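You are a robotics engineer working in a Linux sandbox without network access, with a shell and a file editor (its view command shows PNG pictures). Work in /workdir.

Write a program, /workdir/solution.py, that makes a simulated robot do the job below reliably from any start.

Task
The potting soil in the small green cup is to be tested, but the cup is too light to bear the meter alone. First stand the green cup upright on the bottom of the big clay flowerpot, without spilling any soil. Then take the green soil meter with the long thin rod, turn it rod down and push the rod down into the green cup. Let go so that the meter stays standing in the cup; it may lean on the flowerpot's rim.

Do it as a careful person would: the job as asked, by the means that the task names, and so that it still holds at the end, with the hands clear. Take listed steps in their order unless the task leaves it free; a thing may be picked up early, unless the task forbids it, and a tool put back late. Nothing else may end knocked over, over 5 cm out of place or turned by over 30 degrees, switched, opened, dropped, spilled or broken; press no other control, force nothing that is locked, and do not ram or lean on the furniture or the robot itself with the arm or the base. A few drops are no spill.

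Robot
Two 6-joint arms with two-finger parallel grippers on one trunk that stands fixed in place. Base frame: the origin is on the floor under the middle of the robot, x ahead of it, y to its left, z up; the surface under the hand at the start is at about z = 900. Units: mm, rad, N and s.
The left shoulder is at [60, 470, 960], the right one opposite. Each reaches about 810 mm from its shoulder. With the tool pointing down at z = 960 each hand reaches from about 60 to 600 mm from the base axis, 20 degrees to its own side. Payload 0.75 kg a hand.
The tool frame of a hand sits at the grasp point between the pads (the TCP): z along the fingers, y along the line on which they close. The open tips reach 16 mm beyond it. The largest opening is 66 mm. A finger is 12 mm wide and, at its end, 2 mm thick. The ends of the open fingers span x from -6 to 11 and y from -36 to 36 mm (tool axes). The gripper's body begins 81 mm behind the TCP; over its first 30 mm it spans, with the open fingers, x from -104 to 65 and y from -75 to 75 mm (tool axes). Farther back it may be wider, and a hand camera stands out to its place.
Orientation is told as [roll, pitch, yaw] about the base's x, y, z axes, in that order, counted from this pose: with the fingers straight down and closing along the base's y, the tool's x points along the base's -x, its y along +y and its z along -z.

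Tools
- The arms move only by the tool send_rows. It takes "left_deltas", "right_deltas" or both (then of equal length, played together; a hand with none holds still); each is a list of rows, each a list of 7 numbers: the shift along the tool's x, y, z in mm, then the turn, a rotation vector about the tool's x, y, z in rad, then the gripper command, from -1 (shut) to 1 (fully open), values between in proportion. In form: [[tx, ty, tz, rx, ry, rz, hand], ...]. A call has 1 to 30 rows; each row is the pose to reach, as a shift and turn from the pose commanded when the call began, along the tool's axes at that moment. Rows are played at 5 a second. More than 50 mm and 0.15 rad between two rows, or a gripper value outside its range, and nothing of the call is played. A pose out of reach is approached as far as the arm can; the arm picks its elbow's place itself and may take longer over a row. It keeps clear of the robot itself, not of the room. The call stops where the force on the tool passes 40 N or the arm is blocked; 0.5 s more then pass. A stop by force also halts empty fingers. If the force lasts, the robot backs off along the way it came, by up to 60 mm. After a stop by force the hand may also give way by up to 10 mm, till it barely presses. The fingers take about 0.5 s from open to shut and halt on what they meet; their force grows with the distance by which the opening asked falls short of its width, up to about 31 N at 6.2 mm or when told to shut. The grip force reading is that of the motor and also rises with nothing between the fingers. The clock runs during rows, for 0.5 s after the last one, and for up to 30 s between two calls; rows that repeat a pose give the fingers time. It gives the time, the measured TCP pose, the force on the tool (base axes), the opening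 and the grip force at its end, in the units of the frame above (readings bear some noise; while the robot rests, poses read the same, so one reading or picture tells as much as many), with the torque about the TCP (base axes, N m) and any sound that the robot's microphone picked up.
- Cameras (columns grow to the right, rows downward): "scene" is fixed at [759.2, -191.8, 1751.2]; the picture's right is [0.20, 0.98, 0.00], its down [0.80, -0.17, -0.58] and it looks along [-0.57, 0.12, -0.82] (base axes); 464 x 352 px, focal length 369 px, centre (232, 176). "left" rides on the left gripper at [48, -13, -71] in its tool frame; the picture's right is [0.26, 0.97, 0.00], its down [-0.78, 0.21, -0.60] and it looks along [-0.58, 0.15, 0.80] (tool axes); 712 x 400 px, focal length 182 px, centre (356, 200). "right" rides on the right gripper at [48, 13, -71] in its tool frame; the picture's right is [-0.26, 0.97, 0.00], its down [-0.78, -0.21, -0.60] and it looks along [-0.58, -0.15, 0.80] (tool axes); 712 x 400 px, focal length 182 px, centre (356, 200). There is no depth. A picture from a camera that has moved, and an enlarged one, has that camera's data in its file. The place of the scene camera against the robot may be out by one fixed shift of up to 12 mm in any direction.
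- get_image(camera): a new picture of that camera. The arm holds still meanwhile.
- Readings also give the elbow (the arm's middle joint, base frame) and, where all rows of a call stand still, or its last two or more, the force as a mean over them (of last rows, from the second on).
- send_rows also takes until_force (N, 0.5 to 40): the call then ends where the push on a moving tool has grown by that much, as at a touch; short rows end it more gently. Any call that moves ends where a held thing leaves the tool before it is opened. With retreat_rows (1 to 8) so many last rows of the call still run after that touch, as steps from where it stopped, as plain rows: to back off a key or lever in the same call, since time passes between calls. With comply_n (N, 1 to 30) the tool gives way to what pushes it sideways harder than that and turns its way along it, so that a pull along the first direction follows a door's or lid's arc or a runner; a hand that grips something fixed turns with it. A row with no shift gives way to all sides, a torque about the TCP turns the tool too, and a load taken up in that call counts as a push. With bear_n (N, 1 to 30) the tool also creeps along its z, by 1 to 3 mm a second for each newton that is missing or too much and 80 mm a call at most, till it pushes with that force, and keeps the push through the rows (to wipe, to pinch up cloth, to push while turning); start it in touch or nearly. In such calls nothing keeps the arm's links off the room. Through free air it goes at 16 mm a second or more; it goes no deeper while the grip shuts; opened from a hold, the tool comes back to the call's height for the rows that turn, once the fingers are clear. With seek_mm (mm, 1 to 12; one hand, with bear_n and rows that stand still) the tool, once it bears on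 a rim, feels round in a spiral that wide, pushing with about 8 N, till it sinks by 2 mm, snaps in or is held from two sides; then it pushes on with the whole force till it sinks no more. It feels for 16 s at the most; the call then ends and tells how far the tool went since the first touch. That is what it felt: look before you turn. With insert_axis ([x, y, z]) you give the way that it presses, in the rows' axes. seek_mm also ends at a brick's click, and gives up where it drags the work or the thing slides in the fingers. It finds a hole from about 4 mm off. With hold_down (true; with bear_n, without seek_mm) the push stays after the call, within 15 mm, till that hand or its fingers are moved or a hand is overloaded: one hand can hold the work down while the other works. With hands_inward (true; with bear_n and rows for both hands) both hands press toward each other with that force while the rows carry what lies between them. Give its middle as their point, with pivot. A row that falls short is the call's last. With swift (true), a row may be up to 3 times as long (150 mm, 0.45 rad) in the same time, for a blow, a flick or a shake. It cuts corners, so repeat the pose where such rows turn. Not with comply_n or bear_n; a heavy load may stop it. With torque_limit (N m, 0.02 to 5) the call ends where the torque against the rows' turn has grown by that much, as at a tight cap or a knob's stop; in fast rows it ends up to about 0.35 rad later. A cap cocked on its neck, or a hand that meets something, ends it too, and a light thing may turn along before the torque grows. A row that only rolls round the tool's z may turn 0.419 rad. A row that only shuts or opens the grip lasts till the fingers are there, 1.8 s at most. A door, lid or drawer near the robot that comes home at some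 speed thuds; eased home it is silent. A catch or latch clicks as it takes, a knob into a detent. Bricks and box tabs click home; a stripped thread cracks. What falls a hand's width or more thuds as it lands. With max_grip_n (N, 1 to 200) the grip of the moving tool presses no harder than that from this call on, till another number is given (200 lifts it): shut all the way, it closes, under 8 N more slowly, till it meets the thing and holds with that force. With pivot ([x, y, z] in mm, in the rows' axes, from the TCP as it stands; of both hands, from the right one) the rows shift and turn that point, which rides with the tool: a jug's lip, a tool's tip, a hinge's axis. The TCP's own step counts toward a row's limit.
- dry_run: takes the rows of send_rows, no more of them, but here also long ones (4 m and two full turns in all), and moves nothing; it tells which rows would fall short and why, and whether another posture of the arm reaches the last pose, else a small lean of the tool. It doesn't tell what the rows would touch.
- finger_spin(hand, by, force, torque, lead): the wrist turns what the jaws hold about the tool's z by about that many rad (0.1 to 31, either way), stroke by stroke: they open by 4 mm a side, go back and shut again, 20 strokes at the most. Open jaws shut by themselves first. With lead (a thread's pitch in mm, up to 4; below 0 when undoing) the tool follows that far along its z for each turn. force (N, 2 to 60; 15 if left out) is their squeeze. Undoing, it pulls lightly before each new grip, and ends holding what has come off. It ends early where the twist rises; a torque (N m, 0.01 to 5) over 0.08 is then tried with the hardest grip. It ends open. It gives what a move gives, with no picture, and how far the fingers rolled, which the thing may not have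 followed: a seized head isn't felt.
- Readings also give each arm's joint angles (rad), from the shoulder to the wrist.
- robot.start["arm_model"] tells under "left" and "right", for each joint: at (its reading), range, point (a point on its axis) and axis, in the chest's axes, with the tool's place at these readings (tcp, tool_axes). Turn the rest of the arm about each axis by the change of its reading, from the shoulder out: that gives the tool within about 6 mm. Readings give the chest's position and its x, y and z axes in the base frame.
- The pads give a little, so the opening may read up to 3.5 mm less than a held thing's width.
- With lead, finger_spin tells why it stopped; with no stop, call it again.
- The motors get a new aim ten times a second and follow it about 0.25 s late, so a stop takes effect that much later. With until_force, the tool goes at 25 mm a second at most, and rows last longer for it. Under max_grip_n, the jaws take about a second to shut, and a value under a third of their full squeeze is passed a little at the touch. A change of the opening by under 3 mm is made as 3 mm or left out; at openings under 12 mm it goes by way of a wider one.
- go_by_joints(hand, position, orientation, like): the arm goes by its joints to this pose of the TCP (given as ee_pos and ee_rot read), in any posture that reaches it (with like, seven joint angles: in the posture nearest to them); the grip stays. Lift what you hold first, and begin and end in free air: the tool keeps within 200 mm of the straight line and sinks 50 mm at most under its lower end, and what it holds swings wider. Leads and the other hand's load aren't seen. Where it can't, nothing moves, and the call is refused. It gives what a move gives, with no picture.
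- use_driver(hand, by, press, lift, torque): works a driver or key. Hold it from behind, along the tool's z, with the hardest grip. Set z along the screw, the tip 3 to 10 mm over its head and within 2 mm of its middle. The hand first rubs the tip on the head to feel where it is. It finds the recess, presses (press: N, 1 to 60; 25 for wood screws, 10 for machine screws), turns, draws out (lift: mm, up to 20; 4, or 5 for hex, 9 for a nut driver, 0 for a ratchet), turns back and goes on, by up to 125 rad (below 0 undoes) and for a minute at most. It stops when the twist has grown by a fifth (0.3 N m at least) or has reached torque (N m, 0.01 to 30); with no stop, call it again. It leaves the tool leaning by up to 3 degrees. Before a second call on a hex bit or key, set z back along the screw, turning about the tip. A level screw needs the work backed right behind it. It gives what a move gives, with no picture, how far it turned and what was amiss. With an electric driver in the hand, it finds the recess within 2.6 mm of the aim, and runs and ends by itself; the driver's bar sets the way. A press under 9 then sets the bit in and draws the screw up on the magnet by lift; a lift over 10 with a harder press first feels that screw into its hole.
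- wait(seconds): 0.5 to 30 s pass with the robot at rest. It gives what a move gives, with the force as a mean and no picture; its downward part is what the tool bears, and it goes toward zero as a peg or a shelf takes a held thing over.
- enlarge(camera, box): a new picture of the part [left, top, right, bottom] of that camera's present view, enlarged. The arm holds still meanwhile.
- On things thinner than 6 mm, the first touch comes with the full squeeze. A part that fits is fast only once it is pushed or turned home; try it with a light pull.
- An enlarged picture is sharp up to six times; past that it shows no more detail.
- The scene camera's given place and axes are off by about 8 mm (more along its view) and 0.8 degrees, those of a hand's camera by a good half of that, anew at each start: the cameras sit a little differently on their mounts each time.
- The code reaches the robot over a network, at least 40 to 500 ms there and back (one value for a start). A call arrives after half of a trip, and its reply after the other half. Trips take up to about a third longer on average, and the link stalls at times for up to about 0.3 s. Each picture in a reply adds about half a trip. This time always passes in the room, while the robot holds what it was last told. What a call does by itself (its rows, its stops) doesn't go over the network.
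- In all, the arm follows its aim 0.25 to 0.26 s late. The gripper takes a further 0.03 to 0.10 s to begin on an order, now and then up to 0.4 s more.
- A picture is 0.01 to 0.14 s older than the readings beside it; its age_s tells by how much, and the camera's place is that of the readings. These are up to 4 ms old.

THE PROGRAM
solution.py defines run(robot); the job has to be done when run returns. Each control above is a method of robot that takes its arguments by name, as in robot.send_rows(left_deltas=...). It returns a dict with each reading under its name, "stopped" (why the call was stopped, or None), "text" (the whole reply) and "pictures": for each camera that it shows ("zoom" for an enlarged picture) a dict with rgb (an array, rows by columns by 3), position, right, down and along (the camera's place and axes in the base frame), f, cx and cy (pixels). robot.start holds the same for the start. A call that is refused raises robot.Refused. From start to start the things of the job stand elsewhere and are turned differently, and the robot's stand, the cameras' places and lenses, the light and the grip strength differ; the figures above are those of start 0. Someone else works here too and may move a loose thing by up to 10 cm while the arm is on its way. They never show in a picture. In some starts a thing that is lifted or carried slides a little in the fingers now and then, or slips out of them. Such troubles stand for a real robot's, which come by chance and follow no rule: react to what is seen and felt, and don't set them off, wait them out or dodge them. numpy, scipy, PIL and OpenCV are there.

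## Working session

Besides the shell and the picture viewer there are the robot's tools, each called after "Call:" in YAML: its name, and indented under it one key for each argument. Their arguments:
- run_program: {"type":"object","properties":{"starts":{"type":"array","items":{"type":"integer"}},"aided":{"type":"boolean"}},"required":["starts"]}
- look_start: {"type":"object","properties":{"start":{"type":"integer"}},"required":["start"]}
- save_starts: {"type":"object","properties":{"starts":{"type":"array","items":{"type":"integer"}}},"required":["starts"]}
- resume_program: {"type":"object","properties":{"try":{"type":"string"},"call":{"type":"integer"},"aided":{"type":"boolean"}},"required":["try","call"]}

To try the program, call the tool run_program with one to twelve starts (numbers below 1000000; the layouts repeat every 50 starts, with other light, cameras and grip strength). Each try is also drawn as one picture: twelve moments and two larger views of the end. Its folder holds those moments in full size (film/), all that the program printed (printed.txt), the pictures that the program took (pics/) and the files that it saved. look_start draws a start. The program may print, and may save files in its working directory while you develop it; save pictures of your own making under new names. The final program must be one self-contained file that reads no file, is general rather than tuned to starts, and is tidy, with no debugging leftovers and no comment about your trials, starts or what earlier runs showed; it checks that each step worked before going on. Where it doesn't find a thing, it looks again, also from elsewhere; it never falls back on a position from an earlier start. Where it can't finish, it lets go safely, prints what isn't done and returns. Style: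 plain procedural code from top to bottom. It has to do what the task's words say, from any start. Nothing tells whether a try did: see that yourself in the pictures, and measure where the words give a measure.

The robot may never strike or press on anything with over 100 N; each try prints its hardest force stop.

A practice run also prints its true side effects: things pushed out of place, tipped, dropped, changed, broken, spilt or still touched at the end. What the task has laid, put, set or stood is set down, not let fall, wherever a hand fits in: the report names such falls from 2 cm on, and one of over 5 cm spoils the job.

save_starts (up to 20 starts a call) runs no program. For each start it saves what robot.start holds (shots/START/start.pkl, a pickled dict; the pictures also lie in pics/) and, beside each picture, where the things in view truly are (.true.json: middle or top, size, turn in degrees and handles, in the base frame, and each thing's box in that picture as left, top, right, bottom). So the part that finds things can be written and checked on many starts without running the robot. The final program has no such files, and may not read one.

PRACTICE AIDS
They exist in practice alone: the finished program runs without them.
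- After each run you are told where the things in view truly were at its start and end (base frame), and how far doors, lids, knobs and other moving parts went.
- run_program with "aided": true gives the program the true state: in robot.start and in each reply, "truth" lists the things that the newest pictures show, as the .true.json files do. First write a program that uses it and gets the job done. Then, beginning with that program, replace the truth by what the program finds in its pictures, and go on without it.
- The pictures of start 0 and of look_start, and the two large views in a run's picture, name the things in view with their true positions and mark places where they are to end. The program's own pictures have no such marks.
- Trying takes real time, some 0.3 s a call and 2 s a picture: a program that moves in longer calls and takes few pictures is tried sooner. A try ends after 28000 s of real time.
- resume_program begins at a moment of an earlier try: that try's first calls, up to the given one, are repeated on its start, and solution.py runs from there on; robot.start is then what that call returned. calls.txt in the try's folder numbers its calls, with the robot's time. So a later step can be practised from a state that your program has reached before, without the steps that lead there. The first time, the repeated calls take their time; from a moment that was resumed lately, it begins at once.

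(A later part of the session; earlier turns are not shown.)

```bash
cd /workdir && cat dev/seq.py dev/ends.py; cat src/e_steps.py
```

```text
import sys,glob,cv2,json,numpy as np
sys.path.insert(0,'dev'); from show import mont
r=sys.argv[1]; ims=[]
for f in sorted(glob.glob(f'runs/{r}/pics/*.png')):
    if 'left' in f or 'right' in f:
        j=json.load(open(f[:-4]+'.json'))
        im=cv2.imread(f)[:,110:600]; im=cv2.resize(im,(186,152),interpolation=cv2.INTER_AREA)
        p=j.get('position')
        cv2.putText(im,f.split('/')[-1][:5]+(' z%d'%p[2] if p else ''),(3,12),0,.42,(0,0,255),1); ims.append(im)
mont(ims,8,sys.argv[2]); print(len(ims))
import sys,glob,cv2,numpy as np
sys.path.insert(0,'dev'); from show import mont
ims=[]
for r in sys.argv[1:]:
  for d in sorted(glob.glob(f'runs/{r}_*' if '_' not in r else f'runs/{r}')):
    im=cv2.imread(d+'/film.png')[600:,56:583]; im=cv2.resize(im,None,fx=.7,fy=.7,interpolation=cv2.INTER_AREA); cv2.putText(im,d[5:],(5,18),0,.6,(0,0,255),2); ims.append(im)
mont(ims,min(4,len(ims)),'dev/m.png')


# ---------------------------------------------------------------- getting about

def travel(w, hand, goal):
    path = route(w, hand, goal)
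    return path is not None and not play(w, hand, path, 150)


def way_out(w, hand):
    """Poses that bring the hand and its load up to the height of the pot's rim, keeping off what stands around."""
    here = hand_pose(w, hand)
    points = carry(here, hand_and_load(w, hand))
    foot = pose_of(points[points[:, 2].argmin()])
    grip = inverse(foot) @ here
    return [pose @ grip for pose in way_up(w, hand, foot, grip, carry(inverse(foot), points), standing(w))[0][1:]]


def rise(w, hand):
    way = way_out(w, hand)
    return not way or not play(w, hand, way, 70)


def park(w, hand):
    home = pose_of(arm_of(w, hand)[0] + (240, 0, 200), TOOL_DOWN)
    return apart(hand_pose(w, hand), home)[0] < 50 or rise(w, hand) and travel(w, hand, home)


def lookouts(w, hand):
    """Poses from which a hand's camera overlooks its side of the worktop."""
    inward = -1 if hand == "left" else 1
    return [pose_of(arm_of(w, hand)[0] + reach * heading(inward * swing) + 200 * UP,
                    turn(UP, inward * swing) @ TOOL_DOWN) for reach, swing in ((300, 35), (420, 60))]


# ---------------------------------------------------------------- finding

def find(w, name):
    """Look for a thing on the worktop: where it last was, then all over with the arms aside, then from the hands."""
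    if name in w["seen"] and locate(w, scene_view(w, w["poses"][name][:3, 3] + 40 * UP, 200), name):
        return True
    idle = [hand for hand in HANDS if hand not in w["holder"].values()]
    for hand in idle if name in w["seen"] else ():
        park(w, hand)
    for y in (-220, 40, 300) if name == "meter" else (170, -100, 400):
        if locate(w, scene_view(w, (400, y, TABLE_Z), 210), name):
            return True
    for hand in idle[::-1] if name == "meter" else idle:
        found = locate(w, hand_view(w, hand), name) or any(
            travel(w, hand, pose) and locate(w, hand_view(w, hand), name) for pose in lookouts(w, hand))
        park(w, hand)
        if found:
            return True
    return False


def first_look(w):
    """From the first pictures: how the hand cameras sit, where pot and cup stand and where the worktop begins."""
    views = {camera: make_view(w, camera, picture) for camera, picture in w["robot"].start["pictures"].items()}
    calibrated = {hand: calibrate_camera(w, views[hand]) for hand in HANDS}
    for name in ("pot", "cup"):
        locate(w, views["scene"], name)
        for hand in HANDS:
            if calibrated[hand]:
                (track if name in w["seen"] else locate)(w, views[hand], name)
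    w["edge"] = max(near_edge(w, views["scene"]), near_edge(w, views["left"]))
    for hand in HANDS:
        if not calibrated[hand]:
            any(travel(w, hand, pose) and calibrate_camera(w, hand_view(w, hand)) for pose in lookouts(w, hand))
            park(w, hand)


def cup_in_pot(w, view):
    """Whether the picture shows the cup upright on the pot's floor."""
    return try_at(w, view, "cup", pose_of(w["poses"]["pot"][:3, 3] + POT_FLOOR * UP), (6, 6, 1), (0.3, 0.3, 0.1))


# ---------------------------------------------------------------- taking up and setting down

def let_go(w, hand, name, opening):
    pose = thing_pose(w, name)
    set_fingers(w, hand, opening)
    w["holder"][name] = None
    reset(w, name, pose, 3, 2)


def still_held(w, hand, name, view=None):
    """Check the load in a picture. If it is gone, open the hand."""
    if in_fingers(w, view or hand_view(w, hand), name) or in_fingers(w, hand_view(w, hand), name):
        return True
    let_go(w, hand, name, PICK_OPENING[name])
    rest = pose_of((*w["poses"][name][:2, 3], TABLE_Z + REST_HEIGHT[name]), turn(UP, bearing(w["poses"][name][:3, 0])))
    reset(w, name, rest, (3, 3, 0.3), 0.1)
    return False


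def hover(w, hand, name, final):
    """Bring the open hand over a thing and return the grasp that it is ready for, or None."""
    w["opening"][hand] = PICK_OPENING[name]
    for _ in range(3):
        place = w["poses"][name]
        grasp = best_grasp(w, hand, name, place, final)
        if grasp is None:
            return None
        height = next((h for h in (100, 80, 60) if slack(w, hand, backed(place @ grasp, h)) > 5), 45)
        if not travel(w, hand, backed(place @ grasp, height)):
            return None
        view = hand_view(w, hand)
        track(w, view, "pot")
        if not locate(w, view, name):
            return None
        mm, degrees = apart(place, w["poses"][name])
        if mm < 25 and degrees < 10 and (name == "cup" or not final or rod_in_sight(w, view)):
            return grasp
    return None


def press_down(w, hand, name, height, pushes=5):
    """Go down until the held thing's lowest point is at this height. Returns how far above it the thing stays."""
    def gap():
        return carry(thing_pose(w, name), SURFACE[name])[:, 2].min() - height

    for _ in range(pushes):
        before = gap()
        if before < 0.5 or play(w, hand, [shifted(hand_pose(w, hand), -min(before + 1.5, 8) * UP)], 25):
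            break
        if before - gap() < 0.7:
            break
    return gap()


def set_down(w, hand, name, spot):
    """Lower the held thing onto a spot of the worktop close below it, and let go."""
    play(w, hand, [shifted(spot, height * UP) @ inverse(w["poses"][name]) for height in (15, 2)], 40)
    if still_held(w, hand, name) and press_down(w, hand, name, TABLE_Z - 2) < 15:
        let_go(w, hand, name, PICK_OPENING[name])
        reset(w, name, spot, (6, 6, 0.3), (0.1, 0.1, 0.1 + 4 * (name == "meter")))
    rise(w, hand)


def lay_aside(w, hand, name, spots, next_hand):
    """Carry the held thing to a free spot of the worktop and set it down."""
    spot = best_spot(w, hand, name, inverse(w["poses"][name]), spots, next_hand)
    if spot is not None and rise(w, hand) and travel(w, hand, shifted(spot, 40 * UP) @ inverse(w["poses"][name])):
        view = hand_view(w, hand)
        track(w, view, "pot")
        if still_held(w, hand, name, view):
            set_down(w, hand, name, spot)


def off_the_edge(w, hand, name, way):
    """The way bent inward as far as there is room, so that the load rises well within the worktop's edge."""
    body = hand_and_load(w, hand)
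    for inward in np.arange(w["edge"] + EDGE_BERTH - thing_pose(w, name)[0, 3], 0, -10):
        bent = [shifted(pose, (min(inward, 12 * step), 0, 0)) for step, pose in enumerate(way)]
        if all(room(w, carry(pose, body), standing(w)).min() > 15 and slack(w, hand, pose) > 3 for pose in bent[1:]):
            return bent
    return way


def lift(w, hand, name, place):
    """Lift what was just gripped. If it slides toward the fingertips, put it back in its place."""
    way = off_the_edge(w, hand, name, way_out(w, hand))
    for first, last in ((0, 4), (4, len(way))):
        play(w, hand, way[first:last], 80 if first else 50)
        if not still_held(w, hand, name):
            return False
        if grip_depth(name, w["poses"][name]) < FIRM_DEPTH[name]:
            if first:
                play(w, hand, way[first:last][::-1], 80)
            set_down(w, hand, name, place)
            return False
    return True


def pick(w, hand, name, final):
    """Take a thing from the worktop and lift it."""
    park(w, OTHER_HAND[hand])
    grasp = hover(w, hand, name, final)
    if grasp is None:
        return False
    for height in (40, 15, 0):
        place = w["poses"][name]
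        if play(w, hand, [backed(place @ grasp, height)], 50):
            return False
        if height and not (locate(w, hand_view(w, hand), name) and apart(place, w["poses"][name])[0] < 10):
            return False
    if settle(w, hand, place @ grasp) > 8:
        return False
    set_fingers(w, hand, 0)
    reset(w, name, inverse(hand_pose(w, hand)) @ place, 4, 4)
    w["holder"][name] = hand
    return still_held(w, hand, name) and lift(w, hand, name, place)


def fetch(w, name, leeway):
    """Take a thing in a hand that can put it in the pot, or else lay it where such a hand can take it."""
    place = w["poses"][name]
    margins = {hand: entry_plan(w, hand, name, usual_grasp(w, hand, name, place))[1] for hand in HANDS}
    enough = min(1, max(margins.values()) - 1) - leeway
    able = [hand for hand in (HANDS if name == "cup" else HANDS[::-1]) if margins[hand] > enough]
    for hand in able:
        if best_grasp(w, hand, name, place, True) is not None:
            pick(w, hand, name, True)
            return
    for hand in able[0], OTHER_HAND[able[0]]:
        grasp = best_grasp(w, hand, name, place, False)
        spots = free_spots(w, name) if grasp is not None and all([park(w, each) for each in HANDS]) else []
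        spot = best_spot(w, hand, name, grasp, spots, able[0])
        if spot is not None and (leeway or best_grasp(w, able[0], name, spot, True) is not None):
            if pick(w, hand, name, False):
                lay_aside(w, hand, name, spots, able[0])
            return
    if leeway < max(LEEWAYS):
        fetch(w, name, max(LEEWAYS))


# ---------------------------------------------------------------- the job

def pot_view(w, above=0):
    """The scene camera's enlarged picture of the pot and of so many mm above its rim."""
    return scene_view(w, w["poses"]["pot"][:3, 3] + (POT_HEIGHT - 30 + above / 2) * UP, 115 + above / 3)


def look_into_pot(w, hand, name):
    """Check the load and what it goes into. Returns how far that has moved, or None if something is missing."""
    target = "pot" if name == "cup" else "cup"
    view, before = hand_view(w, hand), w["poses"][target]
    if not still_held(w, hand, name, view):
        return None
    loosen(w, "pot", (0.7, 0.7, 0), 0)
    views, seen = [view], track(w, view, "pot") or name == "cup" and locate(w, view, "pot")
    if name == "meter" or not seen:
        views.append(pot_view(w, thing_pose(w, name)[2, 3] + 60 - TABLE_Z - POT_HEIGHT))
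        seen = track(w, views[1], "pot") or seen
    if not (seen or locate(w, view, "pot") or find(w, "pot")):
        return None
    if name == "meter":
        in_fingers(w, views[1], "meter")
        if apart(w["poses"]["cup"], w["poses"]["pot"])[0] > 22 and not any(cup_in_pot(w, v) for v in views):
            return None
    return apart(before, w["poses"][target])[0]


def lower(w, hand, name, stops, toward=None):
    """Bring the load over the pot and down to its place in stages, looking at each."""
    def plan():
        return entry_plan(w, hand, name, inverse(w["poses"][name]), toward)

    for _ in range(3):
        way, margin = plan()
        moved = look_into_pot(w, hand, name) if margin > -8 and travel(w, hand, way[-1]) else None
        if moved is None or moved < 15:
            break
    level = len(way)
    for stop in stops:
        if moved is None or moved > 15:
            return False
        way, margin = plan()
        if margin < -8 or play(w, hand, way[stop:level][::-1], 60 if stop else 25):
            return False
        level, moved = stop, look_into_pot(w, hand, name)
    return moved is not None and moved < 15


def stand_cup(w, hand):
    """Set the held cup on the pot's floor, let go and see that it stands there."""
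    if not lower(w, hand, "cup", (7, 2, 0)) or press_down(w, hand, "cup", TABLE_Z + POT_FLOOR) > 10:
        return False
    let_go(w, hand, "cup", CUP_RELEASE)
    rise(w, hand)
    view = hand_view(w, hand)
    return locate(w, view, "pot") and cup_in_pot(w, view)


def tip_in_soil(w):
    tip = carry(inverse(w["poses"]["cup"]) @ thing_pose(w, "meter"), (ROD_TIP, 0, 0))
    return np.hypot(*tip[:2]) < CUP_FOOT + 2 and -8 < tip[2] < 24


def lean_on_rim(w, hand, toward):
    """Tip the meter about the end of its rod until it all but touches the pot's rim."""
    frame = thing_pose(w, "meter") @ TIP_FRAME
    grip, surface = inverse(frame) @ hand_pose(w, hand), carry(inverse(TIP_FRAME), SURFACE["meter"])
    tip, lean = tip_place(w, toward) + UP, 10
    while lean < 35 and room(w, carry(leaning(tip, toward, lean + 1), surface), ["pot"]).min() > 2.5:
        lean += 1
    poses = [leaning(tip, toward, a) @ grip for a in np.linspace(10, lean, 4)[1:]]
    if play(w, hand, poses, 40):
        return False
    settle(w, hand, poses[-1])
    return True


def meter_in_cup(w, views):
    """Whether the pictures show the meter standing with its rod in the soil."""
    trial = supposing(w)
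    allow_turn(trial, "meter", carry(w["poses"]["meter"], (ROD_TIP, 0, 0)), (6, 6, 4), 8)
    for view in views:
        track(trial, view, "pot")
    seen = [track(trial, view, "meter", 30) for view in views]
    if not (any(seen) and tip_in_soil(trial) and angle_between(trial["poses"]["meter"][:3, 0], -UP) < 45):
        return False
    w.update(trial)
    return True


def stand_meter(w, hand):
    """Push the held meter's rod down into the soil, lean it on the pot, let go and see that it stays."""
    toward = meter_facing(w, hand, inverse(w["poses"]["meter"]))
    if not lower(w, hand, "meter", (9, 5, 0), toward):
        return False
    press_down(w, hand, "meter", w["poses"]["cup"][2, 3] + CUP_FLOOR + 2)
    if not tip_in_soil(w) or not lean_on_rim(w, hand, toward) or look_into_pot(w, hand, "meter") is None:
        return False
    let_go(w, hand, "meter", FULL_OPENING)
    play(w, hand, [withdrawn(hand_pose(w, hand), toward)], 50)
    w["robot"].wait(seconds=2)
    return meter_in_cup(w, [pot_view(w, 100), hand_view(w, hand)])


def put_in(w, name, leeway):
    """One attempt to bring a thing from the worktop to its place. If it fails, the thing is laid down again."""
    if not find(w, "pot"):
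        return False
    if not w["holder"].get(name):
        view = pot_view(w, 60 * (name == "meter"))
        if cup_in_pot(w, view) and (name == "cup" or name in w["seen"] and meter_in_cup(w, [view])):
            return True
        if name == "meter" and apart(w["poses"]["cup"], w["poses"]["pot"])[0] > 22 or not find(w, name):
            return False
        fetch(w, name, leeway)
    hand = w["holder"].get(name)
    for _ in range(2):
        if w["holder"].get(name) and (stand_cup if name == "cup" else stand_meter)(w, hand):
            return True
        if w["holder"].get(name) and still_held(w, hand, name):
            rise(w, hand)
    for each in HANDS:
        rise(w, each)
    if w["holder"].get(name):
        lay_aside(w, hand, name, free_spots(w, name), hand)
    return False


def clear_hands(w):
    """Set down what is still held, on whatever lies below it, and take both hands away."""
    for name in ("cup", "meter"):
        hand = w["holder"].get(name)
        if hand:
            press_down(w, hand, name, TABLE_Z - 2, 60)
            let_go(w, hand, name, PICK_OPENING[name])
    for hand in HANDS:
        park(w, hand)


def run(robot):
    w = new_world(robot)
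    first_look(w)
    find(w, "meter")
    for name, shortfall in (("cup", "the cup isn't in the flowerpot, and the meter isn't in the cup"),
                            ("meter", "the cup is in the flowerpot, but the meter wasn't seen to stand in it")):
        done = any(put_in(w, name, leeway) for leeway in LEEWAYS)
        clear_hands(w)
        if not done:
            print("Not done:", shortfall)
            return
    print("Done: the cup stands in the flowerpot, and the meter stands in the cup")
```

```bash
cd /workdir && python3 dev/seq.py 028_start723 dev/m40.png; python3 dev/ends.py 028; ls runs/028_start723 runs/028_start723/pics | head -150; cat runs/028_start723/printed.txt
```

```text
69
runs/028_start723:
calls.txt
film
film.png
pics
printed.txt
solution.py

runs/028_start723/pics:
000_left.json
000_left.png
000_right.json
000_right.png
000_scene.json
000_scene.png
001_zoom.json
001_zoom.png
002_zoom.json
002_zoom.png
003_zoom.json
003_zoom.png
004_zoom.json
004_zoom.png
006_left.json
006_left.png
009_left.json
009_left.png
011_left.json
011_left.png
014_left.json
014_left.png
017_left.json
017_left.png
019_left.json
019_left.png
022_left.json
022_left.png
024_left.json
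024_left.png
027_left.json
027_left.png
029_left.json
029_left.png
033_left.json
033_left.png
035_zoom.json
035_zoom.png
036_zoom.json
036_zoom.png
037_zoom.json
037_zoom.png
038_scene.json
038_scene.png
041_right.json
041_right.png
043_right.json
043_right.png
046_zoom.json
046_zoom.png
047_zoom.json
047_zoom.png
048_zoom.json
048_zoom.png
050_right.json
050_right.png
052_right.json
052_right.png
055_right.json
055_right.png
058_right.json
058_right.png
061_right.json
061_right.png
063_right.json
063_right.png
066_right.json
066_right.png
067_zoom.json
067_zoom.png
069_right.json
069_right.png
070_zoom.json
070_zoom.png
073_right.json
073_right.png
074_zoom.json
074_zoom.png
076_right.json
076_right.png
077_zoom.json
077_zoom.png
084_right.json
084_right.png
085_zoom.json
085_zoom.png
091_zoom.json
091_zoom.png
092_right.json
092_right.png
094_zoom.json
094_zoom.png
095_zoom.json
095_zoom.png
096_zoom.json
096_zoom.png
099_zoom.json
099_zoom.png
100_zoom.json
100_zoom.png
101_zoom.json
101_zoom.png
102_right.json
102_right.png
104_right.json
104_right.png
107_right.json
107_right.png
109_left.json
109_left.png
112_left.json
112_left.png
114_left.json
114_left.png
117_zoom.json
117_zoom.png
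118_zoom.json
118_zoom.png
119_zoom.json
119_zoom.png
120_zoom.json
120_zoom.png
121_zoom.json
121_zoom.png
122_zoom.json
122_zoom.png
123_right.json
123_right.png
125_right.json
125_right.png
127_right.json
127_right.png
130_left.json
130_left.png
132_left.json
132_left.png
134_left.json
134_left.png
137_zoom.json
137_zoom.png
138_zoom.json
Not done: the cup is in the flowerpot, but the meter wasn't seen to stand in it
```

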